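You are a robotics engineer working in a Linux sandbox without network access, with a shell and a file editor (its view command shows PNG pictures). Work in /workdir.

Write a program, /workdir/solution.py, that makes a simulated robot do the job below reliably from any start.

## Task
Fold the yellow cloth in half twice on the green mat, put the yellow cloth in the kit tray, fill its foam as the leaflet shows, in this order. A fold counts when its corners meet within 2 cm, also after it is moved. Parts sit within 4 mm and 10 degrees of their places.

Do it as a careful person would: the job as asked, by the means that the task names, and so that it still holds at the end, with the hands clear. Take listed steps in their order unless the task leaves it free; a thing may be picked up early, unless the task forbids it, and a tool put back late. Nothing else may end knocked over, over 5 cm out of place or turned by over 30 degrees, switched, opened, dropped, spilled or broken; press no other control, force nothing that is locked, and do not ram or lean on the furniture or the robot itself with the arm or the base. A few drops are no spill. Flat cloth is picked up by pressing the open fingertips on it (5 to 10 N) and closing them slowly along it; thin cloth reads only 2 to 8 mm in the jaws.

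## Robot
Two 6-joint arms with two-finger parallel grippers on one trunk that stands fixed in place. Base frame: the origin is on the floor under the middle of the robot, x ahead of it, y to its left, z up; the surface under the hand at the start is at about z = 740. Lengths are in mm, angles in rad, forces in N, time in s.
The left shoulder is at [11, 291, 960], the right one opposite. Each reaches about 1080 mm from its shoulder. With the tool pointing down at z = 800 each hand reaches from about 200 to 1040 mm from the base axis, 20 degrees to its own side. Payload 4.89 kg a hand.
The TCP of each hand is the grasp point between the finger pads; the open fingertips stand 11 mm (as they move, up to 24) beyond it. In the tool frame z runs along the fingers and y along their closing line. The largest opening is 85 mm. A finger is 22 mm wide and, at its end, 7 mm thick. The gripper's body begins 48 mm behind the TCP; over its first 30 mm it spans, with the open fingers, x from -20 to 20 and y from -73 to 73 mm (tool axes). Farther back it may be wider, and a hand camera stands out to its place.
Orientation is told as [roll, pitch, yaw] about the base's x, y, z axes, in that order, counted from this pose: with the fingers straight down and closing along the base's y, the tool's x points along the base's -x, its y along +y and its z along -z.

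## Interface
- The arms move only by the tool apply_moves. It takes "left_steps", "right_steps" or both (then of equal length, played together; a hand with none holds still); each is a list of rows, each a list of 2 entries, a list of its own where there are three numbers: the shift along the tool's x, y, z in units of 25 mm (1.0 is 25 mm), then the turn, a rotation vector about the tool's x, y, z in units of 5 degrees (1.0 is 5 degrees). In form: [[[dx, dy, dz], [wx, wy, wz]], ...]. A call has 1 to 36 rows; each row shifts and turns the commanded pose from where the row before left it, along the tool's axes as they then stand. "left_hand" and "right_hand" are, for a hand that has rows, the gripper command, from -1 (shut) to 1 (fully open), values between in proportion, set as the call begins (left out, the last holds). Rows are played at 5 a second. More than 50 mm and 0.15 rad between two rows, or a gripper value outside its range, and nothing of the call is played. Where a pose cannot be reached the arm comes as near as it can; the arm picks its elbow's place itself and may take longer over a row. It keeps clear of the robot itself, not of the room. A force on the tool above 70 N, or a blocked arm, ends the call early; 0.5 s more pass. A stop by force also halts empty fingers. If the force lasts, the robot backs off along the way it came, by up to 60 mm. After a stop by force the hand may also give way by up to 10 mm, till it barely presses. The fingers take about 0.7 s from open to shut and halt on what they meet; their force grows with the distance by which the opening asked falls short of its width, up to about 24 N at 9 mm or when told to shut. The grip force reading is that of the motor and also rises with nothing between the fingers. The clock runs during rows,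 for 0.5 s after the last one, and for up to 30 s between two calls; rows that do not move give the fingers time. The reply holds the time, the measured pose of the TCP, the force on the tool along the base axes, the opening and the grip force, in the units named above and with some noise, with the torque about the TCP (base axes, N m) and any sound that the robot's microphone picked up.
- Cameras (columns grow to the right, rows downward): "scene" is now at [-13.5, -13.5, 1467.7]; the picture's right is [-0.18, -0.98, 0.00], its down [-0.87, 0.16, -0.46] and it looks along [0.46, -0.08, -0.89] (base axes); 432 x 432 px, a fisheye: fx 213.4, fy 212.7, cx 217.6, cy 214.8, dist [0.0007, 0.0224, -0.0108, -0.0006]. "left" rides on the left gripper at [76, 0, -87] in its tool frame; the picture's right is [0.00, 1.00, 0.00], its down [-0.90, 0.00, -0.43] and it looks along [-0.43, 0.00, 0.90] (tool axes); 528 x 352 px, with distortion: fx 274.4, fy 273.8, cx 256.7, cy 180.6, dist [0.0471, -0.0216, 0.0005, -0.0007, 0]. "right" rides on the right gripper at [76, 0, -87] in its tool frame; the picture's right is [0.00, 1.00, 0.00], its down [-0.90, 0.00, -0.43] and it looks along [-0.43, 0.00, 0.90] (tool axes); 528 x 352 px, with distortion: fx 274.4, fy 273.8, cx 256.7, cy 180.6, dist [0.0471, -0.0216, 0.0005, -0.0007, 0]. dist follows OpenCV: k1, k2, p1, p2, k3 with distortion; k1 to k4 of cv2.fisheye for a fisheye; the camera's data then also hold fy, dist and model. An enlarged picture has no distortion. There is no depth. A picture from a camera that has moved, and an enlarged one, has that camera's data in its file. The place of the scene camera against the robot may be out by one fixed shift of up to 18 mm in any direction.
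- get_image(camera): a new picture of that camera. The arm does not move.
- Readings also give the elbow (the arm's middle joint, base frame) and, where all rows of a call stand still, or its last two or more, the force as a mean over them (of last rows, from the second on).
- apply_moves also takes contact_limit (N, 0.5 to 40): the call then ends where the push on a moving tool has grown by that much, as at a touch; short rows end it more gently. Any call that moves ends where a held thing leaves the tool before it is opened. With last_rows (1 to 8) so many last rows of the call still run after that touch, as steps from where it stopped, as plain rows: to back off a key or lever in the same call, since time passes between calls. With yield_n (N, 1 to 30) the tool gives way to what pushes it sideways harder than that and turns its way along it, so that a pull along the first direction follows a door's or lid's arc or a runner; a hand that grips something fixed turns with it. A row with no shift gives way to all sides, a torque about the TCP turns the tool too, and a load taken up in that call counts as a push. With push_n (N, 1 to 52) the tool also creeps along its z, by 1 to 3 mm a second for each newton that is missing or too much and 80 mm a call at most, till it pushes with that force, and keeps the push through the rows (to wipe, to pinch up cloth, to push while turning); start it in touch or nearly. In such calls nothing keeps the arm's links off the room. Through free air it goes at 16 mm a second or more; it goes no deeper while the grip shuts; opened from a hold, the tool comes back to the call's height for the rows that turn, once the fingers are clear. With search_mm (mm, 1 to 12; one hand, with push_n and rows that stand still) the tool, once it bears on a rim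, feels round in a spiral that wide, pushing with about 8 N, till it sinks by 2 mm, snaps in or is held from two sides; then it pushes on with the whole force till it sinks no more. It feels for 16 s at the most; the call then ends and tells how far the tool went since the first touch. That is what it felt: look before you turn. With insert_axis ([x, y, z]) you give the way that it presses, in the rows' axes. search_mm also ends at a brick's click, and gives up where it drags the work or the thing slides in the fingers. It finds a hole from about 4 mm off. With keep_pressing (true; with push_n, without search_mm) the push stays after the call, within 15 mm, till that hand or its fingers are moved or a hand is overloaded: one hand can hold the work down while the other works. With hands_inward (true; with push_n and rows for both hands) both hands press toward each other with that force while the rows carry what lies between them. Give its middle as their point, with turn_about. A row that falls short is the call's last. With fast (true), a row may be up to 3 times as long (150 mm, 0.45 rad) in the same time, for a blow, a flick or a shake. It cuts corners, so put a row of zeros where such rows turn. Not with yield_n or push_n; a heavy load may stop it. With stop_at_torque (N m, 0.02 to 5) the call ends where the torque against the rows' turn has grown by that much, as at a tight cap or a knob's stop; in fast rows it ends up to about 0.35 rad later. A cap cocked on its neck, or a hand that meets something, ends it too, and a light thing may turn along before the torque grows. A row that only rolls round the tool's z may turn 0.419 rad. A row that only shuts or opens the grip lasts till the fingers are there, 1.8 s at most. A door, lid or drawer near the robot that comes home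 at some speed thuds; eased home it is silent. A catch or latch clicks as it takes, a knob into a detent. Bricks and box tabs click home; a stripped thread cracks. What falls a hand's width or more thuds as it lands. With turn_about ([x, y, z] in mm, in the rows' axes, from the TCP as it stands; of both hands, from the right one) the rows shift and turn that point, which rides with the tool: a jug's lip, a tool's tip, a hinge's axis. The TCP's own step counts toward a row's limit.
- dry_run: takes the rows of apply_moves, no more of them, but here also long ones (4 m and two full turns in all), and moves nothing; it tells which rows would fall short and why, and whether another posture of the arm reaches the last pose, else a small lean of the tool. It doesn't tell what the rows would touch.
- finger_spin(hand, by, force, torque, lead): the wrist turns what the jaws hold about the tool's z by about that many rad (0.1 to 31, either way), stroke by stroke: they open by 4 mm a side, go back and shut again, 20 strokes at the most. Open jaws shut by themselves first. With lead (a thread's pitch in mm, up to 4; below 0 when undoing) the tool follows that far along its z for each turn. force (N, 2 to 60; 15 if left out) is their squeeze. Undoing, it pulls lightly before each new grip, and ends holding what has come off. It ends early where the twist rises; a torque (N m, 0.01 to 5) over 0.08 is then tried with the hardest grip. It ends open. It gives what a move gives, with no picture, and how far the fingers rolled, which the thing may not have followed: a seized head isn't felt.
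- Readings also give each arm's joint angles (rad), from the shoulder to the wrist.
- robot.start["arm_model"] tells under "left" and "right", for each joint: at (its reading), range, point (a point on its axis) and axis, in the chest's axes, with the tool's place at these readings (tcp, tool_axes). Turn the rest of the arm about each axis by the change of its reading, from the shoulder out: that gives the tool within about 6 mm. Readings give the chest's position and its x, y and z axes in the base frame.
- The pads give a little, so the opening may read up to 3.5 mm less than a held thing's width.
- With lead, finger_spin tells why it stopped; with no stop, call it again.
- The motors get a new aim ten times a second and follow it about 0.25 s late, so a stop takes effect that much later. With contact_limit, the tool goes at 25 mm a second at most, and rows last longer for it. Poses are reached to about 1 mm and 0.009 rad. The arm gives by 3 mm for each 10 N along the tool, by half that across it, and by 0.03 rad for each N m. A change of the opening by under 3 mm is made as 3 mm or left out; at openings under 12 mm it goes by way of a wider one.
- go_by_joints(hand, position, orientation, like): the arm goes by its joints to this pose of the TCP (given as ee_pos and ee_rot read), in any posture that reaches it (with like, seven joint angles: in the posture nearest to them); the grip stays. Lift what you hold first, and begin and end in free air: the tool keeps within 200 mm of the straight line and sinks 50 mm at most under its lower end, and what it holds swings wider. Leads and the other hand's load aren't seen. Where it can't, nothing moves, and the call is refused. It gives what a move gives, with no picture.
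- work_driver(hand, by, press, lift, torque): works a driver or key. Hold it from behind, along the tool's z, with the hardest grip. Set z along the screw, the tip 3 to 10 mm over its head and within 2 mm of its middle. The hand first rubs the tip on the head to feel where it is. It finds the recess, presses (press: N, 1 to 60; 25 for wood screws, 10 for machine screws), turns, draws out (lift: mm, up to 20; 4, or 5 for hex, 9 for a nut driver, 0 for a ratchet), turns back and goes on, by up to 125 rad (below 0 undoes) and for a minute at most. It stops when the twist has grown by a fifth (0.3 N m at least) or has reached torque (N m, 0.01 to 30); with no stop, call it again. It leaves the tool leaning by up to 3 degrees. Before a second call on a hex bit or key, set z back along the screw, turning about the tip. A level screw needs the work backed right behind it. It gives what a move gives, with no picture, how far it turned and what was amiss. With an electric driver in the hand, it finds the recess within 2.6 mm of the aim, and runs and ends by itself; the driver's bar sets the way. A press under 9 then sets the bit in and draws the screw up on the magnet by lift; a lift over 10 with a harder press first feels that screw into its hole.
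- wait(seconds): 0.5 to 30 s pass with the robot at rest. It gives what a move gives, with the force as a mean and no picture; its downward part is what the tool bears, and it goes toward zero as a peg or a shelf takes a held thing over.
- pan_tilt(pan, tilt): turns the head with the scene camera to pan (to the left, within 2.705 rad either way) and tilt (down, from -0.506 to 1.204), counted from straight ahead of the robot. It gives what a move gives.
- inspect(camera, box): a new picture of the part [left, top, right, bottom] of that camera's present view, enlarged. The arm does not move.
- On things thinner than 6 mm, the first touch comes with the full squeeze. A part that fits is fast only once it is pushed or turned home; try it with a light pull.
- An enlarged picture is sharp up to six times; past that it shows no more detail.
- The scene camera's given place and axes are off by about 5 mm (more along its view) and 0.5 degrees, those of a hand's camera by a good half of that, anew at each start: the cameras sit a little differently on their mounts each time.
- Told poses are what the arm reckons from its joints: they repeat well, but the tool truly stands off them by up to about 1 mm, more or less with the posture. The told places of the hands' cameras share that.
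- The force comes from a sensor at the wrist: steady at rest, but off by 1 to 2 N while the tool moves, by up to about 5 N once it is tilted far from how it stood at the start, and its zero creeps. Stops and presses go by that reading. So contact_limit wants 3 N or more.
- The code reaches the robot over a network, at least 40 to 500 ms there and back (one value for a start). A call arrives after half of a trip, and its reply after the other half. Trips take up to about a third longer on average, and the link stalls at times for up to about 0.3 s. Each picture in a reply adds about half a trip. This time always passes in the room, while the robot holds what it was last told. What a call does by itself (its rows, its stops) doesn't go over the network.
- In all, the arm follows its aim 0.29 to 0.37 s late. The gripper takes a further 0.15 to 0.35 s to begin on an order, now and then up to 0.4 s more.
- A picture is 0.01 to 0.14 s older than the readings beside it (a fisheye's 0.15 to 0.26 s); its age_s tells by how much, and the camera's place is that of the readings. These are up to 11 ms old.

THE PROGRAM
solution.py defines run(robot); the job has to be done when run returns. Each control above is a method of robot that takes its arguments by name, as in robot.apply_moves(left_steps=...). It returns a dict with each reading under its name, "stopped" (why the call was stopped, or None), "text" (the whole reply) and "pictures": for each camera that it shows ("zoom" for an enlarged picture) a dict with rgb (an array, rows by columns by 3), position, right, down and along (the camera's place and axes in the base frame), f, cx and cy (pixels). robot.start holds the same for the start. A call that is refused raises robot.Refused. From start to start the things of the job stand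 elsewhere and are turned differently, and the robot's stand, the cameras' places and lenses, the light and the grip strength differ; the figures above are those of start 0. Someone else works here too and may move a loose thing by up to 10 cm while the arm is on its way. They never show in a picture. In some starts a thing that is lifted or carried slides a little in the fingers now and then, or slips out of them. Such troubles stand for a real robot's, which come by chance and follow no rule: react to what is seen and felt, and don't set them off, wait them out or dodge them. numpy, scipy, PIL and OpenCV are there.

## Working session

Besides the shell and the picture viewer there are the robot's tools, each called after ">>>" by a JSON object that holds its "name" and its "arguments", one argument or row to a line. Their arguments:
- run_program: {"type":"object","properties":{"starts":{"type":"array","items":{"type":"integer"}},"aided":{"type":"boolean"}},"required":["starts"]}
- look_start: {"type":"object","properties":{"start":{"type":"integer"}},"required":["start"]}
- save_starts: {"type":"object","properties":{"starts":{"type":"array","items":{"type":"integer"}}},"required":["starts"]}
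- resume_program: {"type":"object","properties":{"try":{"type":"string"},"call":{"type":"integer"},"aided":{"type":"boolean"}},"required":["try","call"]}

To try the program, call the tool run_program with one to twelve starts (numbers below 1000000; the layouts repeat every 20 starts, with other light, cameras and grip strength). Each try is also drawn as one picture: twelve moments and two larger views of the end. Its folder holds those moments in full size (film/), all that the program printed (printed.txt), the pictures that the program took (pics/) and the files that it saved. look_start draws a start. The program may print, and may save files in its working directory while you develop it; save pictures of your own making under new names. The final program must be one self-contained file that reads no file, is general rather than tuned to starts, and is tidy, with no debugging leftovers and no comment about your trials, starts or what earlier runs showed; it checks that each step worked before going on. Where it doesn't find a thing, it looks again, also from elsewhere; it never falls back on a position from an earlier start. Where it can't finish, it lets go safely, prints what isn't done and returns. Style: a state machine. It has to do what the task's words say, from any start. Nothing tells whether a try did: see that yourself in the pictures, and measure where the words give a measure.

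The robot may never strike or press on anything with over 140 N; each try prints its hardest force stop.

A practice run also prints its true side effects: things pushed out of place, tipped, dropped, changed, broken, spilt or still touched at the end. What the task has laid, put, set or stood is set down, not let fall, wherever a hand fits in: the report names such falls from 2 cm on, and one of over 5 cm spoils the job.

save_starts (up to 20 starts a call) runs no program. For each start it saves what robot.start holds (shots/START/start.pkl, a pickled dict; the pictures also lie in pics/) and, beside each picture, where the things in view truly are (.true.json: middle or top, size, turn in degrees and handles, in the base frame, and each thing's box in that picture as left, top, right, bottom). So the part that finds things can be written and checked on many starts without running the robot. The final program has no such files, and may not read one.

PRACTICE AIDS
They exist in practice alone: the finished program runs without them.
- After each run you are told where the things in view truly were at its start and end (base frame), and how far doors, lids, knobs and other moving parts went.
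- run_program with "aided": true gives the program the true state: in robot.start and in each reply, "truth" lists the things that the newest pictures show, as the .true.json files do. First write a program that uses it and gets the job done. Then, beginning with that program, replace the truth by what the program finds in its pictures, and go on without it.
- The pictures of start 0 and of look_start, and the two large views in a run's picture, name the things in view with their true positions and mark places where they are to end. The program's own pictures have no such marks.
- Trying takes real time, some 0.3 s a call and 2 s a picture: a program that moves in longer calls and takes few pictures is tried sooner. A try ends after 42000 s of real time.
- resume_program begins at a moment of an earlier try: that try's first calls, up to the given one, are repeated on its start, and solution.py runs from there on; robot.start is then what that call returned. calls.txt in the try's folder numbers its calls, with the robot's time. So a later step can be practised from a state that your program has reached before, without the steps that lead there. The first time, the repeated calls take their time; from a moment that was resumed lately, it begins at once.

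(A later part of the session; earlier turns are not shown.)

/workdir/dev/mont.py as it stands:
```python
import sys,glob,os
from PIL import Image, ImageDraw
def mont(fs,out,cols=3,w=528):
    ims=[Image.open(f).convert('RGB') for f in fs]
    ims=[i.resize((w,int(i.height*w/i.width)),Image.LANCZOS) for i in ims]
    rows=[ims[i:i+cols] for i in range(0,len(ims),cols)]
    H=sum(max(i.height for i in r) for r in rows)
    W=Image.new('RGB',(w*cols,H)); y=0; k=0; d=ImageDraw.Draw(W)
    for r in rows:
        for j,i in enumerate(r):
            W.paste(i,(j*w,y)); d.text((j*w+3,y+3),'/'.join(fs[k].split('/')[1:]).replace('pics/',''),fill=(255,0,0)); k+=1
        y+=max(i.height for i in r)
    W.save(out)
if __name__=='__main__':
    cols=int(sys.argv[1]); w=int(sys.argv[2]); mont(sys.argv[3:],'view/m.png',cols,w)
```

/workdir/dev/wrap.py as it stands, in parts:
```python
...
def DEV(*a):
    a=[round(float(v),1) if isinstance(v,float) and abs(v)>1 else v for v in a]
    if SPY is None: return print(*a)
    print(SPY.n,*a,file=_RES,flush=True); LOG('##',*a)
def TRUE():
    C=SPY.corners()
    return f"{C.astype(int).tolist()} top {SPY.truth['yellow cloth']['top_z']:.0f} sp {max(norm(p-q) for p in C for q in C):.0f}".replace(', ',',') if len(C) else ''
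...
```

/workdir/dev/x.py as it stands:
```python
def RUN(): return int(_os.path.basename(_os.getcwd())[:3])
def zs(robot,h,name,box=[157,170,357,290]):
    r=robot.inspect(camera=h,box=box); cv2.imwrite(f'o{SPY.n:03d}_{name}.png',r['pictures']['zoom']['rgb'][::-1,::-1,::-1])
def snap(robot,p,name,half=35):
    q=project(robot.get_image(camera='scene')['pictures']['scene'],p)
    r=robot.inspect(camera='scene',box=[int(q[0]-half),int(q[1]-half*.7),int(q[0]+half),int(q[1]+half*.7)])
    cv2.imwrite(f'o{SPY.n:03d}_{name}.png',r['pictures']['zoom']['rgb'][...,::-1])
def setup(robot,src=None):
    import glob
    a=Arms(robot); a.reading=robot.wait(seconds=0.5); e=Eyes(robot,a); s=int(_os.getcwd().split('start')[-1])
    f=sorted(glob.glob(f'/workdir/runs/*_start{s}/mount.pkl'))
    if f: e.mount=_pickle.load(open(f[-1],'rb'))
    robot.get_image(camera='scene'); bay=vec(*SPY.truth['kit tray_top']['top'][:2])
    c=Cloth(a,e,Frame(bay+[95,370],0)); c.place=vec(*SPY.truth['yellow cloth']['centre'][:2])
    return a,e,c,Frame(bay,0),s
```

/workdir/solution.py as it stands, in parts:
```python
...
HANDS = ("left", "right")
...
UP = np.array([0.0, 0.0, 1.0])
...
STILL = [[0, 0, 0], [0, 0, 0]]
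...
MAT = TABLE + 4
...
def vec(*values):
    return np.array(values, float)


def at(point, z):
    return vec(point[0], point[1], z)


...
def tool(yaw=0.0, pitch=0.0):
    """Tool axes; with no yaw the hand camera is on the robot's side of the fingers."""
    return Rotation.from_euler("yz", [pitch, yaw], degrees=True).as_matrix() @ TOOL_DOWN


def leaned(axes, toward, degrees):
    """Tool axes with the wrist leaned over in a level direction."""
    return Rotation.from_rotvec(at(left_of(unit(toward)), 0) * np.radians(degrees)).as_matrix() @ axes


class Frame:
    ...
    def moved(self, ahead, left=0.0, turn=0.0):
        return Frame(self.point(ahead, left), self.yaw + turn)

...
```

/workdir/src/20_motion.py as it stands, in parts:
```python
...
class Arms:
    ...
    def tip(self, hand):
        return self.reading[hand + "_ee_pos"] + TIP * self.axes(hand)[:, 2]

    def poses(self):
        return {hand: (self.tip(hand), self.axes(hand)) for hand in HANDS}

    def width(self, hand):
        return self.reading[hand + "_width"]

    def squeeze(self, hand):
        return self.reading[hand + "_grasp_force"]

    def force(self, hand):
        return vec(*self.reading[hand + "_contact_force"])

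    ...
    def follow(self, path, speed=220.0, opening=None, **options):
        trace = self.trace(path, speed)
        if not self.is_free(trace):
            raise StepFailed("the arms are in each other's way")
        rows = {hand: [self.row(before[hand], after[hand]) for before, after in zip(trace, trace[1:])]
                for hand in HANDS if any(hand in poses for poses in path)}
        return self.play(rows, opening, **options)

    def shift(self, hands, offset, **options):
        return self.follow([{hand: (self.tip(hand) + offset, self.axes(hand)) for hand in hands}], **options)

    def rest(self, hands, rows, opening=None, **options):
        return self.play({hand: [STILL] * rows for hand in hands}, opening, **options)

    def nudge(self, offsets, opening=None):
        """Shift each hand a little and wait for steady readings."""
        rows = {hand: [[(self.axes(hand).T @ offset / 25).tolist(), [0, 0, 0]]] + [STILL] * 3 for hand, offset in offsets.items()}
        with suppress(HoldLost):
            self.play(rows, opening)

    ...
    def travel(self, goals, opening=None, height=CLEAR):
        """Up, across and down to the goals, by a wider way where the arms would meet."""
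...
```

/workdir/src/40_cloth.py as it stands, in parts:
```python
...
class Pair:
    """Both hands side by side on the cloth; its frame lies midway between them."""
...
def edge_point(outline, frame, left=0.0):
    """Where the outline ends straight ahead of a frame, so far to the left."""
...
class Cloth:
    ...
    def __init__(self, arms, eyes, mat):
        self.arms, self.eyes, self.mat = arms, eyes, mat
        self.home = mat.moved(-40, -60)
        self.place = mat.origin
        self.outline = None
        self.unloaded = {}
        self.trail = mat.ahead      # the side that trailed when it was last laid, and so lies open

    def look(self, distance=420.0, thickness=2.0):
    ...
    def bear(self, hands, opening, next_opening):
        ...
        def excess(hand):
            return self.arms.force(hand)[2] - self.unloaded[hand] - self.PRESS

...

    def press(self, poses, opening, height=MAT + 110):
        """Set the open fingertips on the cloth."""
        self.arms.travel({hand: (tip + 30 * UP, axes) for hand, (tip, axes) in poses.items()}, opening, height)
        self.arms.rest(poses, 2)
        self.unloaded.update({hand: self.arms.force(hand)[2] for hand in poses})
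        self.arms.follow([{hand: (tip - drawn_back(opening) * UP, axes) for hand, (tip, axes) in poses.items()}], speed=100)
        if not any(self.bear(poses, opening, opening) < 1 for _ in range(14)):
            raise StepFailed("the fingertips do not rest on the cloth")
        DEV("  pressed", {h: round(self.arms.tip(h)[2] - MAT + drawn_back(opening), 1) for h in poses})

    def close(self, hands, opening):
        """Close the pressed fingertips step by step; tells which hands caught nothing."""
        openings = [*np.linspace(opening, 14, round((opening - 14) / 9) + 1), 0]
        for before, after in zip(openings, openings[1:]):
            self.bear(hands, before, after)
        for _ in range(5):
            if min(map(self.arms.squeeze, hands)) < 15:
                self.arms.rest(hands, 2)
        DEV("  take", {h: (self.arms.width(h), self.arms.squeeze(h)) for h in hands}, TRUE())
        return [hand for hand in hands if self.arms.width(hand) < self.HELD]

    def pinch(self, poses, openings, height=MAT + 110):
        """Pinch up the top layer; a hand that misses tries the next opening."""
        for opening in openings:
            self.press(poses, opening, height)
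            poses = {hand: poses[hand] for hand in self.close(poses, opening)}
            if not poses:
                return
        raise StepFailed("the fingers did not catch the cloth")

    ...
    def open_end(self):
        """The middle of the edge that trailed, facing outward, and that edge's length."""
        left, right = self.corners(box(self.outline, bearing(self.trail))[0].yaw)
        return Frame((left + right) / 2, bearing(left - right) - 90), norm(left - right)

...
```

View /workdir/view/m.png

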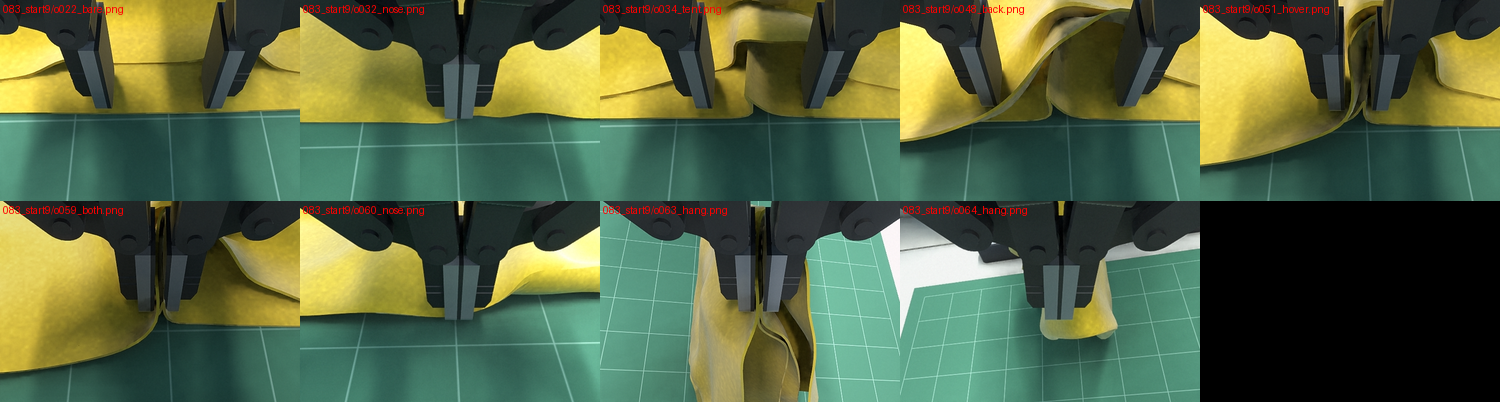

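```bash
cd /workdir; ls runs/054_start3/o*; python3 dev/mont.py 3 400 $(ls runs/054_start3/o*.png | grep -v look); sed -n '/^19 t/,/^33 t/p' runs/054_start3/log.txt | grep -v "^     C" | cut -c1-130
```

```text
runs/054_start3/o005_look.png
runs/054_start3/o014_pressed.png
runs/054_start3/o015_pressed.png
runs/054_start3/o032_F.png
runs/054_start3/o033_F.png
runs/054_start3/o046_M.png
runs/054_start3/o047_M.png
19 t=334.0 r=46 press>approach>travel  {right_steps: 12, right_hand: -0.04}
     r [704.6, 7.0, 815.3] [ 0.1 -8.  89.5] F[0.0, 0.4, 0.3] w40.8 g0.0
20 t=335.3 r=49 pinch>press>approach  {right_steps: 2}
     r [704.7, 6.9, 815.7] [ 0.1 -8.  89.5] F[0.1, 0.7, 0.4] w40.8 g0.1
21 t=337.0 r=53 pinch>press>approach  {right_steps: 4}
     r [705.9, 6.0, 770.1] [ 0.1 -8.  89.5] F[-0.1, 0.5, 0.2] w40.8 g0.1
22 t=338.7 r=56 <genexpr>>bear>nudge  {right_steps: 4}
     r [705.5, 6.1, 769.3] [ 0.1 -8.  89.5] F[0.0, 0.4, 0.1] w40.8 g0.2
23 t=340.4 r=59 <genexpr>>bear>nudge  {right_steps: 4}
     r [705.7, 6.1, 768.7] [ 0.  -8.  89.5] F[0.0, 0.6, 1.4] w40.8 g0.1
24 t=342.1 r=63 <genexpr>>bear>nudge  {right_steps: 4}
     r [705.7, 6.1, 768.5] [ 0.  -8.  89.5] F[0.1, 0.9, 2.7] w40.8 g0.3
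25 t=344.2 r=67 pinch>bear>nudge  {right_steps: 4, right_hand: -0.13}
     r [705.7, 5.8, 769.0] [ 0.  -8.4 89.5] F[0.2, 0.9, 3.6] w36.0 g1.4
26 t=345.9 r=72 pinch>bear>nudge  {right_steps: 4, right_hand: -0.39}
     r [705.5, 5.3, 769.8] [ 0.  -8.4 89.5] F[0.5, 1.1, 2.8] w26.4 g1.0
27 t=348.3 r=80 pinch>bear>nudge  {right_steps: 4, right_hand: -0.69}
     r [705.9, 5.9, 770.4] [-0.1 -8.5 89.5] F[-0.1, 1.4, 3.5] w11.3 g0.9
28 t=350.4 r=85 pinch>bear>nudge  {right_steps: 4, right_hand: -0.81}
     r [705.8, 5.8, 770.3] [-0.2 -8.5 89.5] F[-0.4, 1.0, 4.3] w6.7 g2.1
29 t=352.7 r=90 pinch>bear>nudge  {right_steps: 4, right_hand: -0.93}
     r [705.4, 5.5, 769.9] [-0.1 -8.4 89.5] F[-0.6, 0.8, 1.7] w2.4 g2.5
30 t=354.9 r=96 pinch>bear>nudge  {right_steps: 4, right_hand: -1.0}
     r [705.3, 5.7, 769.8] [-0.1 -8.5 89.5] F[-0.4, 0.7, 2.7] w1.7 g38.3
##   pinch {'right': (1.7, 38.3)}
31 t=356.5 r=100 fold_twice>pinch>nudge  {right_steps: 3}
     r [705.9, 5.4, 776.3] [-0.2 -8.5 89.5] F[0.0, 1.0, -0.2] w1.7 g38.3
32 t=356.5 r=101 fold_twice>SHOT inspect {camera: left, box: [137, 160, 377, 310]}
33 t=356.5 r=103 fold_twice>SHOT inspect {camera: right, box: [137, 160, 377, 310]}
```

View /workdir/view/m.png

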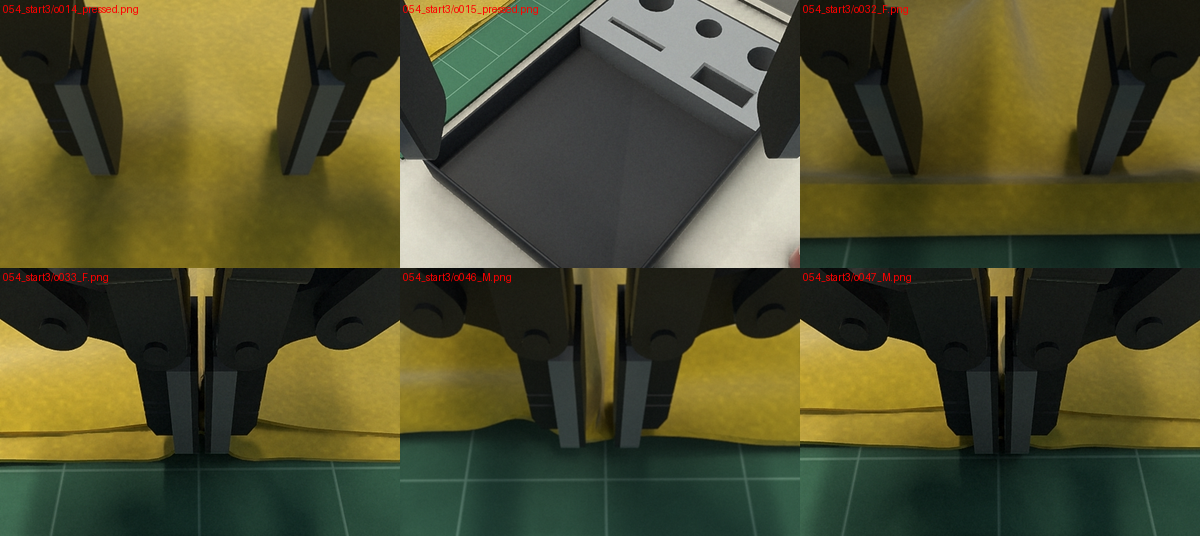

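```bash
cd /workdir && sed -n '/^21 t/,/^32 t/p;/^49 t/,/^63 t/p' runs/083_start9/log.txt | grep -v "^     C" | cut -c1-130 | sed 's/\[[ 0-9.-]*\] F/F/'
```

```text
21 t=205.8 r=47 <genexpr>>bear>nudge  {left_steps: 4, right_steps: 4, left_hand: -0.08, right_hand: -0.08}
     l [654.0, 141.2, 768.7] F[0.5, -0.2, 2.6] w38.9 g0.2
     r [651.1, 13.4, 768.1] F[-0.3, 0.4, 5.3] w39.1 g0.0
##   pressed {'left': 2.3, 'right': 1.6}
22 t=205.8 r=48 S>zs inspect {camera: right, box: [117, 130, 397, 310]}
## [[803,6,746],[512,9,756],[509,12,755],[789,8,747]] top 761 sp 294
23 t=208.1 r=55 close>bear>nudge  {left_steps: 4, right_steps: 4, left_hand: -0.28, right_hand: -0.28}
     l [654.2, 141.4, 769.6] F[1.2, 0.0, 2.5] w29.3 g1.0
     r [650.8, 13.7, 769.1] F[-0.8, 0.4, 5.3] w30.0 g2.0
24 t=210.2 r=66 close>bear>nudge  {left_steps: 4, right_steps: 4, left_hand: -0.47, right_hand: -0.47}
     l [654.3, 141.4, 770.0] F[0.5, 0.0, 3.4] w21.6 g1.5
     r [651.0, 13.8, 769.7] F[-0.4, -0.1, 4.4] w20.9 g1.6
25 t=212.4 r=79 close>bear>nudge  {left_steps: 4, right_steps: 4, left_hand: -0.67, right_hand: -0.67}
     l [654.8, 141.5, 770.4] F[1.3, 0.3, 2.9] w12.5 g1.9
     r [651.0, 14.0, 770.0] F[-0.4, 0.0, 3.9] w13.7 g1.7
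26 t=219.0 r=114 close>bear>nudge  {left_steps: 4, right_steps: 4, left_hand: -1.0, right_hand: -1.0}
     l [654.3, 141.5, 770.0] F[1.0, 1.0, 1.1] w0.0 g0.8
     r [650.7, 14.5, 770.1] F[-0.1, 0.8, 5.6] w3.1 g3.7
27 t=220.4 r=123 close  {left_steps: 2, right_steps: 2}
     l [654.3, 141.5, 770.0] F[1.1, 1.1, 1.2] w0.0 g0.8
     r [650.7, 14.5, 770.1] F[0.1, 0.5, 5.9] w3.1 g3.4
28 t=221.8 r=130 close  {left_steps: 2, right_steps: 2}
     l [654.3, 141.5, 770.0] F[0.7, 1.0, 1.2] w0.0 g0.5
     r [650.7, 14.5, 770.1] F[-0.2, 0.7, 5.5] w3.1 g3.3
29 t=223.2 r=136 close  {left_steps: 2, right_steps: 2}
     l [654.3, 141.5, 770.0] F[1.1, 0.7, 1.5] w0.0 g1.2
     r [650.7, 14.5, 770.1] F[-0.2, 0.3, 5.7] w3.1 g4.0
30 t=224.5 r=143 close  {left_steps: 2, right_steps: 2}
     l [654.3, 141.5, 770.0] F[0.8, 0.6, 1.2] w0.0 g0.9
     r [650.7, 14.5, 770.1] F[-0.3, 0.3, 5.9] w3.1 g4.0
31 t=225.9 r=150 close  {left_steps: 2, right_steps: 2}
     l [654.3, 141.5, 770.0] F[1.2, 0.8, 1.4] w0.0 g0.9
     r [650.7, 14.5, 770.1] F[-0.2, 0.3, 5.7] w3.1 g3.8
##   take {'left': (0.0, 0.9), 'right': (3.1, 3.8)} [[785,-3,745],[519,1,751],[514,6,750],[774,-1,747]] top 770 sp 271
32 t=225.9 r=152 S>zs inspect {camera: left, box: [117, 130, 397, 310]}
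49 t=254.2 r=272 nudge  {right_steps: 4}
     r [651.6, 17.4, 772.2] F[0.4, 0.7, 0.9] w49.9 g0.0
50 t=260.8 r=303   {right_steps: 4, right_hand: -0.67}
     r [651.6, 17.4, 772.2] F[-0.1, 0.6, 1.2] w11.5 g0.2
51 t=260.8 r=306 S>zs inspect {camera: right, box: [117, 130, 397, 310]}
52 t=263.0 r=315 nudge  {right_steps: 4}
     r [651.6, 17.6, 770.7] F[-0.2, 0.5, 3.9] w11.5 g0.3
53 t=269.6 r=357 close>bear>nudge  {right_steps: 4, right_hand: -1.0}
     r [651.3, 17.7, 770.6] F[-1.2, 0.5, 3.5] w3.6 g6.7
54 t=271.0 r=365 close  {right_steps: 2}
     r [651.3, 17.7, 770.6] F[-1.4, 0.6, 3.3] w3.6 g6.1
55 t=272.4 r=373 close  {right_steps: 2}
     r [651.3, 17.7, 770.6] F[-1.2, 0.5, 3.2] w3.6 g5.9
56 t=273.7 r=382 close  {right_steps: 2}
     r [651.3, 17.7, 770.6] F[-1.4, 0.8, 3.2] w3.6 g5.8
57 t=275.1 r=391 close  {right_steps: 2}
     r [651.3, 17.7, 770.6] F[-1.1, 0.7, 3.4] w3.6 g6.4
58 t=276.5 r=399 close  {right_steps: 2}
     r [651.3, 17.7, 770.6] F[-1.2, 0.6, 3.6] w3.6 g5.9
##   take {'right': (3.6, 5.9)} [[785,-3,745],[522,0,753],[538,-25,745],[773,-2,747]] top 779 sp 263
59 t=276.5 r=402 S>zs inspect {camera: right, box: [117, 130, 397, 310]}
60 t=276.5 r=406 S>zs inspect {camera: left, box: [117, 130, 397, 310]}
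61 t=280.7 r=423   {left_steps: 11, right_steps: 11}
     l [650.7, 142.1, 943.2] F[0.1, 1.0, 0.2] w0.0 g0.6
     r [647.6, 16.9, 941.4] F[0.2, -0.2, -0.8] w3.6 g5.5
62 t=282.2 r=430   {left_steps: 3, right_steps: 3}
     l [650.7, 142.1, 943.0] F[0.2, 0.9, 0.3] w0.0 g1.0
     r [647.6, 16.8, 941.4] F[-0.1, 0.0, -0.5] w3.6 g5.8
## hangs [0.0, 3.6] [651.7  16.7 917.8] [[706,-12,797],[683,-22,798],[657,-62,830],[687,-37,850]] top 949 sp 77
63 t=282.2 r=432 S>zs inspect {camera: right, box: [117, 130, 397, 310]}
```

```bash
cd /workdir && python3 - <<'E'
s=open('src/40_cloth.py').read()
s=s.replace("return self.arms.force(hand)[2] - self.unloaded[hand] - self.PRESS","return self.arms.force(hand)[2] - self.wanted[hand]")
s=s.replace("self.unloaded = {}","self.wanted = {}")
s=s.replace("def press(self, poses, opening, height=MAT + 110):","def press(self, poses, opening, force=PRESS, height=MAT + 110):")
s=s.replace("self.unloaded.update({hand: self.arms.force(hand)[2] for hand in poses})","self.wanted.update({hand: self.arms.force(hand)[2] + force for hand in poses})")
s=s.replace("def pinch(self, poses, openings, height=MAT + 110):","def pinch(self, poses, openings, force=PRESS, height=MAT + 110):")
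s=s.replace("self.press(poses, opening, height)","self.press(poses, opening, force, height)")
s=s.replace('''        for _ in range(5):
            if min(map(self.arms.squeeze, hands)) < 15:
                self.arms.rest(hands, 2)
''','''        for opening in (0, 3.1, 0):
            if min(map(self.arms.squeeze, hands)) < 15:
                self.arms.rest(hands, 1, opening)
                DEV("  again", opening, {h: (self.arms.width(h), self.arms.squeeze(h)) for h in hands})
''')
open('src/40_cloth.py','w').write(s)
s=open('src/20_motion.py').read()
s=s.replace("+ [STILL] * 3 for hand, offset","+ [STILL] * 2 for hand, offset")
open('src/20_motion.py','w').write(s)
E
cat > dev/r1.py <<'E'
def run(robot):
    a,e,c,bay,s=setup(robot); R=['right']; L=['left']
    def S(n,h='right'): zs(robot,h,n,[117,130,397,310])
    c.trail=vec(0,-1); c.look(thickness=3)
    middle=c.open_end()[0]; out=middle.ahead
    hems,fold=edge_point(c.outline,middle),edge_point(c.outline,middle.moved(0,0,180))
    ax=tool(middle.yaw+180)
    def P(inset,z=3.5,lean=0): return {'right':(at(hems-inset*out,MAT+z),leaned(ax,out,lean))}
    a.travel(a.PARK)
    c.press(P(14),50); a.nudge({'right':at(-14*out,0)})
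    a.shift(R,20*UP); a.follow([P(11,30,4)])
    if RUN()%2:
        pair=Pair(fold+13*out,hems-13*out,splay=(2,3))
        c.pinch({'left':pair.poses(pair.frame,3)['left']},(40,42),9); S('nose','left')
        c.press(P(13,3,3),40,6,MAT+30); S('bare'); c.close(R,40)
    else:
        pair=Pair(fold+26*out,hems-13*out,splay=(4,3))
        c.press(pair.poses(pair.frame,3),40,7); S('bare'); c.close(HANDS,40)
    S('both'); S('nose','left')
    a.follow([pair.poses(pair.frame,20,0),pair.poses(pair.frame,175,10)],speed=100); a.rest(HANDS,3); DEV('hangs',[a.width(h) for h in HANDS],a.tip('right'),TRUE()); S('hang'); S('hang','left')
    goal=pair.frame.moved(-50)
    a.follow([pair.poses(goal.moved(ahead), height, 30) for ahead, height in ((135,150),(135, 140), (95, 127), (55, 108), (20, 80), (-10, 45), (-30, 22), (-45, 12), (-70, 11))], speed=90)
    DEV('laid',TRUE())
E
cat src/*.py dev/x.py dev/r1.py dev/wrap.py > solution.py
```

```text
(no output)
```

>>> {"name": "resume_program", "arguments": {
  "try": "080_start9",
  "call": 75,
  "aided": true
}}

```text
start 9: the program ran to its end; ended at 235 s after 36 calls; force stops 0; side effects: microfibre is still touched; picture: runs/084_start9/film.png
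truly, at the start (base frame, mm): yellow cloth middle [674.0, 271.0, 758.0], its own corners [[657.0, 314.0, 748.0], [591.0, 285.0, 745.0], [753.0, 163.0, 745.0], [802.0, 311.0, 745.0]], 33% lying open; green mat top [675.0, 180.0, 744.0], turned 90.0 degrees; kit tray top [580.0, -190.0, 744.0], turned -90.0 degrees; blue spray bottle middle [605.0, -358.0, 789.0], turned -51.0 degrees; red primer bottle middle [350.0, -285.0, 774.0], turned 3.0 degrees; green wax tube middle [674.0, -349.0, 780.0], turned 54.0 degrees; pocket squeegee middle [509.0, -345.0, 789.0], turned -90.0 degrees; felt block middle [663.0, -451.0, 770.0], turned -61.0 degrees; cleaning kit leaflet middle [897.0, -355.0, 873.0], turned -91.0 degrees; kit tray middle [630.0, -190.0, 755.0], turned -90.0 degrees
truly, at the end (base frame, mm): yellow cloth middle [610.0, 102.0, 760.0], its own corners [[690.0, 67.0, 748.0], [648.0, 87.0, 751.0], [661.0, 7.0, 745.0], [664.0, 26.0, 750.0]], 27% lying open; green mat top [675.0, 180.0, 744.0], turned 90.0 degrees; kit tray top [580.0, -190.0, 744.0], turned -90.0 degrees; red primer bottle middle [350.0, -285.0, 774.0], turned 3.0 degrees; kit tray middle [630.0, -190.0, 755.0], turned -90.0 degrees
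```

>>> {"name": "resume_program", "arguments": {
  "try": "080_start9",
  "call": 75,
  "aided": true
}}

```text
start 9: the program ran to its end; ended at 251 s after 46 calls; force stops 0; side effects: microfibre is still touched; picture: runs/085_start9/film.png
truly, at the start (base frame, mm): yellow cloth middle [674.0, 271.0, 758.0], its own corners [[657.0, 314.0, 748.0], [591.0, 285.0, 745.0], [753.0, 163.0, 745.0], [802.0, 311.0, 745.0]], 33% lying open; green mat top [675.0, 180.0, 744.0], turned 90.0 degrees; kit tray top [580.0, -190.0, 744.0], turned -90.0 degrees; blue spray bottle middle [605.0, -358.0, 789.0], turned -51.0 degrees; red primer bottle middle [350.0, -285.0, 774.0], turned 3.0 degrees; green wax tube middle [674.0, -349.0, 780.0], turned 54.0 degrees; pocket squeegee middle [509.0, -345.0, 789.0], turned -90.0 degrees; felt block middle [663.0, -451.0, 770.0], turned -61.0 degrees; cleaning kit leaflet middle [897.0, -355.0, 873.0], turned -91.0 degrees; kit tray middle [630.0, -190.0, 755.0], turned -90.0 degrees
truly, at the end (base frame, mm): yellow cloth middle [610.0, 100.0, 757.0], its own corners [[699.0, 89.0, 760.0], [631.0, 126.0, 745.0], [648.0, 17.0, 767.0], [657.0, 5.0, 762.0]], 28% lying open; green mat top [675.0, 180.0, 744.0], turned 90.0 degrees; kit tray top [580.0, -190.0, 744.0], turned -90.0 degrees; red primer bottle middle [350.0, -285.0, 774.0], turned 3.0 degrees; kit tray middle [630.0, -190.0, 755.0], turned -90.0 degrees
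```

```bash
cd /workdir && for n in 084 085; do cat runs/${n}*/res.txt; grep -hE "^[0-9]+ t=" runs/${n}*/log.txt | tail -1 | cut -c1-30; done; python3 dev/mont.py 5 300 $(ls runs/08[45]*/o*.png | grep -v look)
```

```text
5 look 43925 [303. 152.] -0.39788818359375 [[803,6,745],[506,6,752],[502,10,752],[797,4,746]] top 754 sp 301
12   pressed {'right': 3.0}
21   pressed {'left': 2.7, 'right': 2.5}
27   again 0 {'left': (2.4, 29.0), 'right': (4.1, 3.9)}
28   again 3.1 {'left': (3.6, 2.0), 'right': (2.9, 0.8)}
29   again 0 {'left': (2.4, 28.3), 'right': (1.9, 28.5)}
29   take {'left': (2.4, 28.3), 'right': (1.9, 28.5)} [[803,9,746],[508,11,754],[521,9,748],[780,3,745]] top 767 sp 295
33 hangs [1.9, 1.9] [650.7  15.9 915.4] [[696,62,745],[610,79,749],[654,17,783],[659,16,788]] top 929 sp 89
36 laid [[690,67,748],[648,87,751],[661,7,745],[664,26,750]] top 785 sp 81
36 t=234.5 r=225   {left_steps
5 look 43909 [303. 152.] -0.39788818359375 [[803,6,745],[506,6,752],[502,10,752],[797,4,746]] top 754 sp 301
12   pressed {'right': 3.0}
21   pressed {'left': 1.8}
25   take {'left': (7.2, 26.4)} [[803,11,745],[507,14,752],[507,21,750],[793,14,747]] top 768 sp 296
31   pressed {'right': 2.7}
37   again 0 {'right': (2.9, 6.7)}
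38   again 3.1 {'right': (3.6, 0.1)}
39   again 0 {'right': (2.4, 29.1)}
39   take {'right': (2.4, 29.1)} [[803,11,746],[508,14,754],[520,10,748],[781,5,746]] top 768 sp 295
43 hangs [2.4, 2.4] [652.8  16.3 915.7] [[703,83,745],[609,112,751],[652,16,783],[660,19,786]] top 929 sp 112
46 laid [[699,89,760],[631,126,745],[648,17,767],[657,5,762]] top 791 sp 125
46 t=250.9 r=339   {left_steps
```

View /workdir/view/m.png

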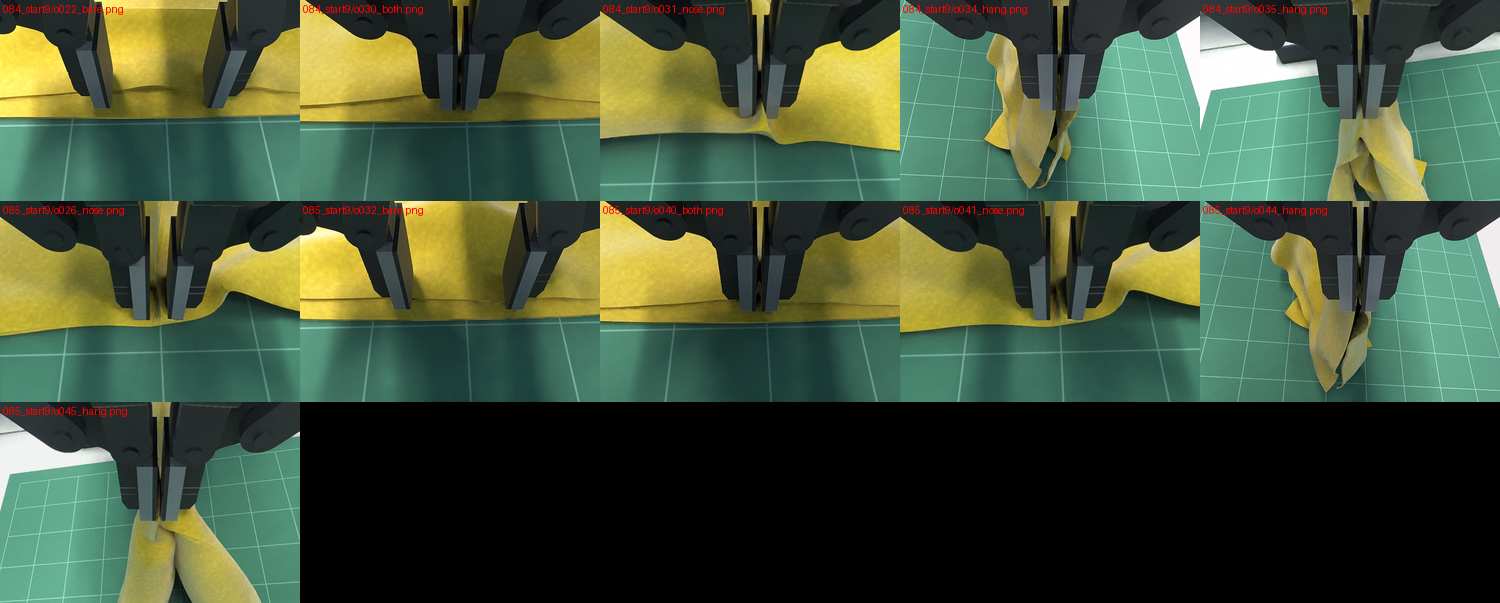

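```bash
cd /workdir
sed -i 's/for opening in (0, 3.1, 0):/for opening in (3.1, 0):/; /DEV("  again"/d' src/40_cloth.py
cat > dev/r1.py <<'E'
def run(robot):
    a,e,c,bay,s=setup(robot); R=['right']; L=['left']
    def S(n,h='right'): zs(robot,h,n,[117,130,397,310])
    c.trail=vec(0,-1); c.look(thickness=3)
    middle=c.open_end()[0]; out=middle.ahead
    hems,fold=edge_point(c.outline,middle),edge_point(c.outline,middle.moved(0,0,180))
    ax=tool(middle.yaw+180)
    def P(inset,z=3.5,lean=0): return {'right':(at(hems-inset*out,MAT+z),leaned(ax,out,lean))}
    a.travel(a.PARK)
    c.press(P(10,3.5,3),40); a.nudge({'right':at(-16*out,0)})
    pair=Pair(fold+24*out,hems-26*out,splay=(7,3))
    c.press({'left':pair.poses(pair.frame,4)['left']},40,5)
    c.close(HANDS,40); a.rest(R,1,40); a.nudge({'left':4*UP}); S('top')
    c.press(P(4,2.5,-1),40,5,MAT+30); S('bare'); c.close(R,40); S('inner')
    a.nudge({'right':4*UP}); a.rest(R,1,24); a.nudge({'right':at(-16*out,0)}); S('over'); a.rest(R,1,0); a.rest(R,1,3.1); a.rest(R,1,0)
    S('both'); S('nose','left'); DEV(a.width('right'),a.squeeze('right'),TRUE())
    pair=Pair(a.tip('left')[:2],a.tip('right')[:2],splay=(5,3))
    a.follow([pair.poses(pair.frame,20,0),pair.poses(pair.frame,175,10)],speed=100); a.rest(HANDS,3); DEV('hangs',[a.width(h) for h in HANDS],a.tip('right'),TRUE()); S('hang'); S('hang','left')
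    goal=pair.frame.moved(-50)
    a.follow([pair.poses(goal.moved(ahead), height, 30) for ahead, height in ((135,150),(135, 140), (95, 127), (55, 108), (20, 80), (-10, 45), (-30, 22), (-45, 12), (-70, 11))], speed=90)
    DEV('laid',TRUE())
E
cat src/*.py dev/x.py dev/r1.py dev/wrap.py > solution.py
cat > dev/see.sh <<'E'
#!/bin/bash
# usage: see.sh cols width [how many runs]
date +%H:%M; f=""
for n in $(ls runs | cut -d_ -f1 | uniq | tail -${3:-1}); do cat runs/${n}_*/res.txt | grep -v pressed; grep -hi "reach\|STOP\|sound" runs/${n}_*/log.txt | cut -c1-160; f="$f $(ls runs/${n}_*/o*.png | grep -v o00._look)"; done
python3 dev/mont.py $1 $2 $f
E
chmod +x dev/see.sh
```

```text
(no output)
```

>>> {"name": "resume_program", "arguments": {
  "try": "080_start9",
  "call": 75,
  "aided": true
}}

```text
start 9: the program ran to its end; ended at 266 s after 53 calls; force stops 0; side effects: microfibre is still touched; picture: runs/086_start9/film.png
truly, at the start (base frame, mm): yellow cloth middle [674.0, 271.0, 758.0], its own corners [[657.0, 314.0, 748.0], [591.0, 285.0, 745.0], [753.0, 163.0, 745.0], [802.0, 311.0, 745.0]], 33% lying open; green mat top [675.0, 180.0, 744.0], turned 90.0 degrees; kit tray top [580.0, -190.0, 744.0], turned -90.0 degrees; blue spray bottle middle [605.0, -358.0, 789.0], turned -51.0 degrees; red primer bottle middle [350.0, -285.0, 774.0], turned 3.0 degrees; green wax tube middle [674.0, -349.0, 780.0], turned 54.0 degrees; pocket squeegee middle [509.0, -345.0, 789.0], turned -90.0 degrees; felt block middle [663.0, -451.0, 770.0], turned -61.0 degrees; cleaning kit leaflet middle [897.0, -355.0, 873.0], turned -91.0 degrees; kit tray middle [630.0, -190.0, 755.0], turned -90.0 degrees
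truly, at the end (base frame, mm): yellow cloth middle [609.0, 107.0, 759.0], its own corners [[704.0, 156.0, 759.0], [647.0, 95.0, 751.0], [658.0, 14.0, 745.0], [612.0, -7.0, 745.0]], 29% lying open; green mat top [675.0, 180.0, 744.0], turned 90.0 degrees; kit tray top [580.0, -190.0, 744.0], turned -90.0 degrees; red primer bottle middle [350.0, -285.0, 774.0], turned 3.0 degrees; kit tray middle [630.0, -190.0, 755.0], turned -90.0 degrees
```

```bash
cd /workdir && dev/see.sh 4 330
```

```text
13:54
5 look 43925 [303. 152.] -0.39788818359375 [[803,6,745],[506,6,752],[502,10,752],[797,4,746]] top 754 sp 301
23   take {'left': (1.9, 28.7), 'right': (2.4, 28.7)} [[803,11,746],[507,11,754],[520,11,749],[780,7,746]] top 767 sp 296
38   take {'right': (1.9, 28.7)} [[803,11,746],[507,11,754],[523,8,749],[763,-4,745]] top 769 sp 296
48 2.4 29.1 [[803,11,746],[507,11,754],[523,8,749],[755,-5,745]] top 770 sp 296
50 hangs [1.9, 2.4] [652.7  22.3 919. ] [[709,126,745],[606,95,748],[653,21,787],[668,-2,840]] top 933 sp 165
53 laid [[704,156,759],[647,95,751],[658,14,745],[612,-7,745]] top 798 sp 188
```

View /workdir/view/m.png

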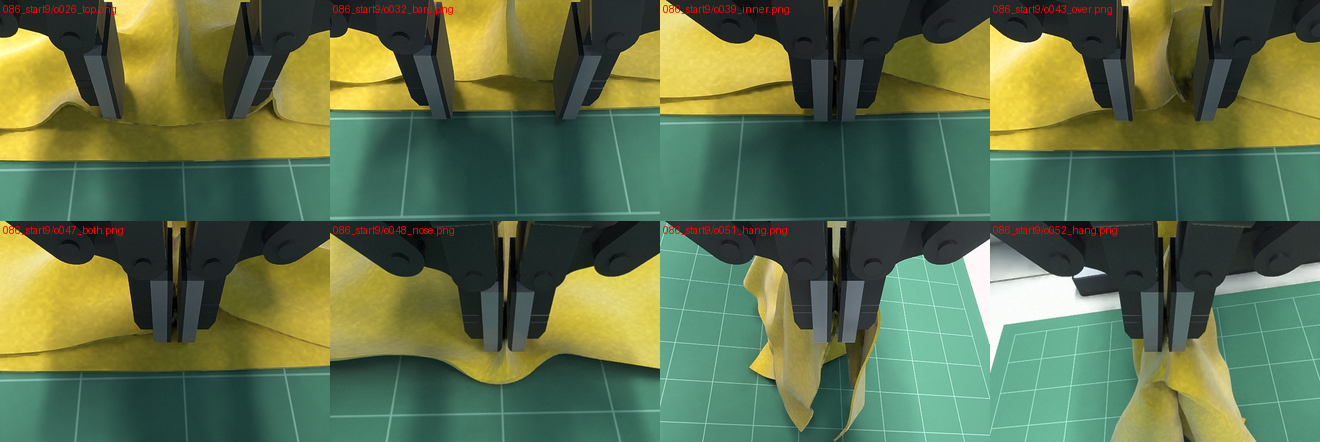

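```bash
cd /workdir
cat > dev/r1.py <<'E'
def run(robot):
    a,e,c,bay,s=setup(robot); R=['right']; L=['left']
    def S(n,h='right'): zs(robot,h,n,[117,130,397,310])
    c.trail=vec(0,-1); c.look(thickness=3)
    middle=c.open_end()[0]; out=middle.ahead
    hems,fold=edge_point(c.outline,middle),edge_point(c.outline,middle.moved(0,0,180))
    ax=tool(middle.yaw+180)
    def P(inset,z=3.5,lean=0): return {'right':(at(hems-inset*out,MAT+z),leaned(ax,out,lean))}
    a.travel(a.PARK)
    c.press(P(14),39); a.nudge({'right':at(-30*out,0)}); c.close(R,39); a.rest(R,1,39)
    c.press(P(11,2.5),39,3,MAT+30); c.close(R,39); a.nudge({'right':3*UP}); a.rest(R,1,50); S('tent')
    c.press(P(50,4),50,3,MAT+30); S('again'); a.nudge({'right':at(28*out,0)}); DEV('back',a.force('right'),TRUE()); S('back')
    pair=Pair(fold+22*out,hems-14*out,splay=(4,1))
    a.nudge({'right':4*UP}); a.follow([P(14,6.5,1)]); a.rest(R,1,0); S('both'); DEV(a.width('right'),a.squeeze('right'),TRUE())
    c.pinch({'left':pair.poses(pair.frame,4)['left']},(36,40),5); S('nose','left')
    a.follow([pair.poses(pair.frame,20,0),pair.poses(pair.frame,175,10)],speed=100); a.rest(HANDS,3); DEV('hangs',[a.width(h) for h in HANDS],a.tip('right'),TRUE()); S('hang'); S('hang','left')
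    goal=pair.frame.moved(-50)
    a.follow([pair.poses(goal.moved(ahead), height, 30) for ahead, height in ((135,150),(135, 140), (95, 127), (55, 108), (20, 80), (-10, 45), (-30, 22), (-45, 12), (-70, 11))], speed=90)
    DEV('laid',TRUE())
    a.rest(HANDS,1,20); a.follow([pair.poses(goal.moved(ahead), height, 30) for ahead, height in ((-90,45),(-110,90))]); c.place=goal.origin; c.look(260,8)
E
cat src/*.py dev/x.py dev/r1.py dev/wrap.py > solution.py
```

```text
(no output)
```

>>> {"name": "resume_program", "arguments": {
  "try": "080_start9",
  "call": 75,
  "aided": true
}}

```text
start 9: the program ran to its end; ended at 276 s after 62 calls; force stops 0; side effects: none; picture: runs/087_start9/film.png
truly, at the start (base frame, mm): yellow cloth middle [674.0, 271.0, 758.0], its own corners [[657.0, 314.0, 748.0], [591.0, 285.0, 745.0], [753.0, 163.0, 745.0], [802.0, 311.0, 745.0]], 33% lying open; green mat top [675.0, 180.0, 744.0], turned 90.0 degrees; kit tray top [580.0, -190.0, 744.0], turned -90.0 degrees; blue spray bottle middle [605.0, -358.0, 789.0], turned -51.0 degrees; red primer bottle middle [350.0, -285.0, 774.0], turned 3.0 degrees; green wax tube middle [674.0, -349.0, 780.0], turned 54.0 degrees; pocket squeegee middle [509.0, -345.0, 789.0], turned -90.0 degrees; felt block middle [663.0, -451.0, 770.0], turned -61.0 degrees; cleaning kit leaflet middle [897.0, -355.0, 873.0], turned -91.0 degrees; kit tray middle [630.0, -190.0, 755.0], turned -90.0 degrees
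truly, at the end (base frame, mm): yellow cloth middle [616.0, 110.0, 757.0], its own corners [[718.0, 175.0, 751.0], [653.0, 111.0, 751.0], [666.0, 6.0, 745.0], [666.0, 12.0, 747.0]], 34% lying open; green mat top [675.0, 180.0, 744.0], turned 90.0 degrees; kit tray top [580.0, -190.0, 744.0], turned -90.0 degrees; blue spray bottle middle [605.0, -358.0, 789.0], turned -51.0 degrees; red primer bottle middle [350.0, -285.0, 774.0], turned 3.0 degrees; green wax tube middle [674.0, -349.0, 780.0], turned 54.0 degrees; pocket squeegee middle [509.0, -345.0, 789.0], turned -90.0 degrees; felt block middle [663.0, -451.0, 770.0], turned -61.0 degrees; kit tray middle [630.0, -190.0, 755.0], turned -90.0 degrees; cleaning kit leaflet middle [897.0, -355.0, 873.0], turned -91.0 degrees
```

```bash
cd /workdir && dev/see.sh 4 330
```

```text
14:01
5 look 43925 [303. 152.] -0.39788818359375 [[803,6,745],[506,6,752],[502,10,752],[797,4,746]] top 754 sp 301
16   take {'right': (2.4, 28.8)} [[803,6,747],[508,8,754],[535,0,747],[772,4,747]] top 760 sp 295
25   take {'right': (0.0, 23.2)} [[800,4,746],[509,7,754],[524,4,748],[775,4,747]] top 761 sp 291
36 back [0.1 2.5 3.7] [[800,4,745],[508,6,753],[514,2,751],[791,3,746]] top 759 sp 292
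41 1.9 28.5 [[800,4,746],[509,7,754],[521,-2,748],[782,0,745]] top 761 sp 291
51   take {'left': (1.9, 28.6)} [[800,7,745],[509,12,755],[521,6,748],[782,3,745]] top 768 sp 291
54 hangs [1.9, 1.9] [652.2  16.7 918.8] [[684,142,745],[606,107,751],[651,12,783],[662,21,785]] top 930 sp 139
57 laid [[716,174,758],[653,111,751],[666,6,745],[666,12,747]] top 798 sp 176
62 look 27807 [182. 205.] -2.0 [[718,175,751],[653,111,751],[666,6,745],[666,12,747]] top 792 sp 177
```

View /workdir/view/m.png

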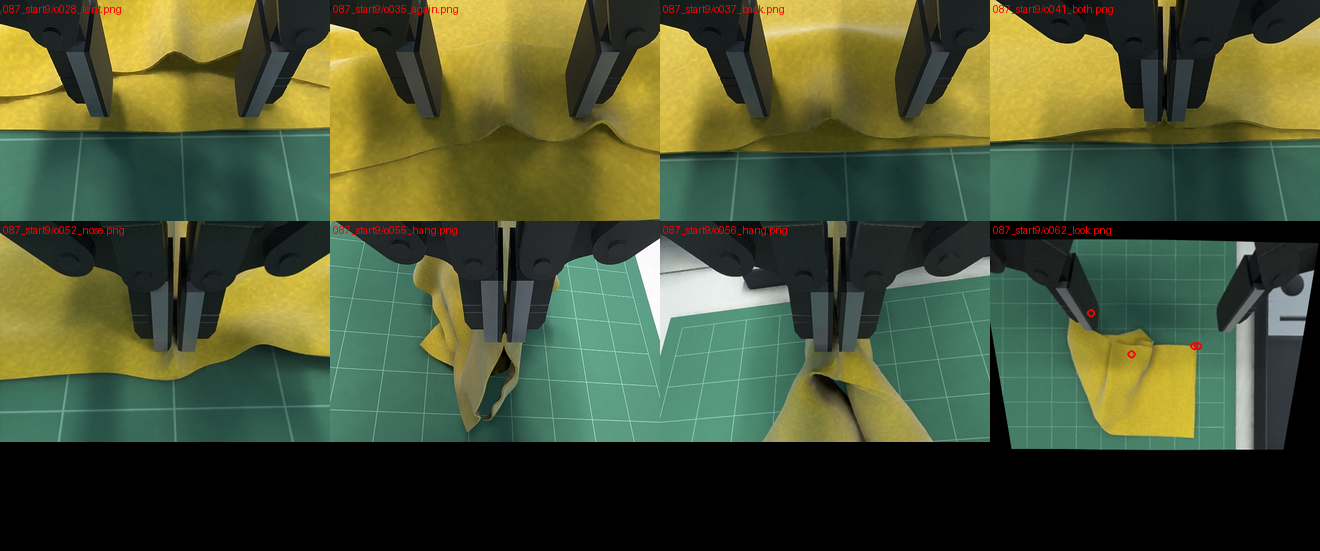

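```bash
cd /workdir
sed -i 's/c.press(P(11,2.5),39,3,MAT+30); c.close(R,39);/c.pinch(P(11,2),(40,42,44),6.5,MAT+30);/' dev/r1.py
cat src/*.py dev/x.py dev/r1.py dev/wrap.py > solution.py
```

```text
(no output)
```

>>> {"name": "resume_program", "arguments": {
  "try": "080_start9",
  "call": 75,
  "aided": true
}}

```text
start 9: the program ran to its end; ended at 282 s after 63 calls; force stops 0; side effects: none; picture: runs/088_start9/film.png
truly, at the start (base frame, mm): yellow cloth middle [674.0, 271.0, 758.0], its own corners [[657.0, 314.0, 748.0], [591.0, 285.0, 745.0], [753.0, 163.0, 745.0], [802.0, 311.0, 745.0]], 33% lying open; green mat top [675.0, 180.0, 744.0], turned 90.0 degrees; kit tray top [580.0, -190.0, 744.0], turned -90.0 degrees; blue spray bottle middle [605.0, -358.0, 789.0], turned -51.0 degrees; red primer bottle middle [350.0, -285.0, 774.0], turned 3.0 degrees; green wax tube middle [674.0, -349.0, 780.0], turned 54.0 degrees; pocket squeegee middle [509.0, -345.0, 789.0], turned -90.0 degrees; felt block middle [663.0, -451.0, 770.0], turned -61.0 degrees; cleaning kit leaflet middle [897.0, -355.0, 873.0], turned -91.0 degrees; kit tray middle [630.0, -190.0, 755.0], turned -90.0 degrees
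truly, at the end (base frame, mm): yellow cloth middle [594.0, 74.0, 748.0], its own corners [[667.0, -2.0, 749.0], [668.0, 5.0, 745.0], [645.0, -1.0, 745.0], [644.0, -5.0, 749.0]], 28% lying open; green mat top [675.0, 180.0, 744.0], turned 90.0 degrees; kit tray top [580.0, -190.0, 744.0], turned -90.0 degrees; blue spray bottle middle [605.0, -358.0, 789.0], turned -51.0 degrees; red primer bottle middle [350.0, -285.0, 774.0], turned 3.0 degrees; green wax tube middle [674.0, -349.0, 780.0], turned 54.0 degrees; pocket squeegee middle [509.0, -345.0, 789.0], turned -90.0 degrees; felt block middle [663.0, -451.0, 770.0], turned -61.0 degrees; kit tray middle [630.0, -190.0, 755.0], turned -90.0 degrees; cleaning kit leaflet middle [897.0, -355.0, 873.0], turned -91.0 degrees
```

```bash
cd /workdir && dev/see.sh 4 330
```

```text
14:09
5 look 43925 [303. 152.] -0.39788818359375 [[803,6,745],[506,6,752],[502,10,752],[797,4,746]] top 754 sp 301
16   take {'right': (2.4, 28.6)} [[803,6,747],[508,7,754],[534,0,747],[773,3,747]] top 760 sp 295
29   take {'right': (2.4, 29.1)} [[785,-6,747],[523,0,754],[533,-3,748],[764,-4,747]] top 767 sp 262
38 back [0.6 0.8 0.9] [[785,-6,746],[522,0,753],[532,-3,748],[776,-6,747]] top 774 sp 263
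43 3.1 28.7 [[784,-6,747],[524,0,754],[538,-7,748],[765,-8,745]] top 774 sp 260
52   take {'left': (1.9, 29.2)} [[784,-4,745],[524,1,754],[538,-3,748],[765,-4,746]] top 776 sp 260
55 hangs [1.9, 3.1] [652.1  16.5 918.8] [[670,4,781],[646,7,783],[644,2,802],[664,0,804]] top 942 sp 33
58 laid [[667,-2,749],[668,5,745],[645,-1,745],[643,-5,748]] top 775 sp 27
63 look 23050 [166. 151.] -4.2 [[667,-2,749],[668,5,745],[645,-1,745],[644,-5,749]] top 768 sp 26
```

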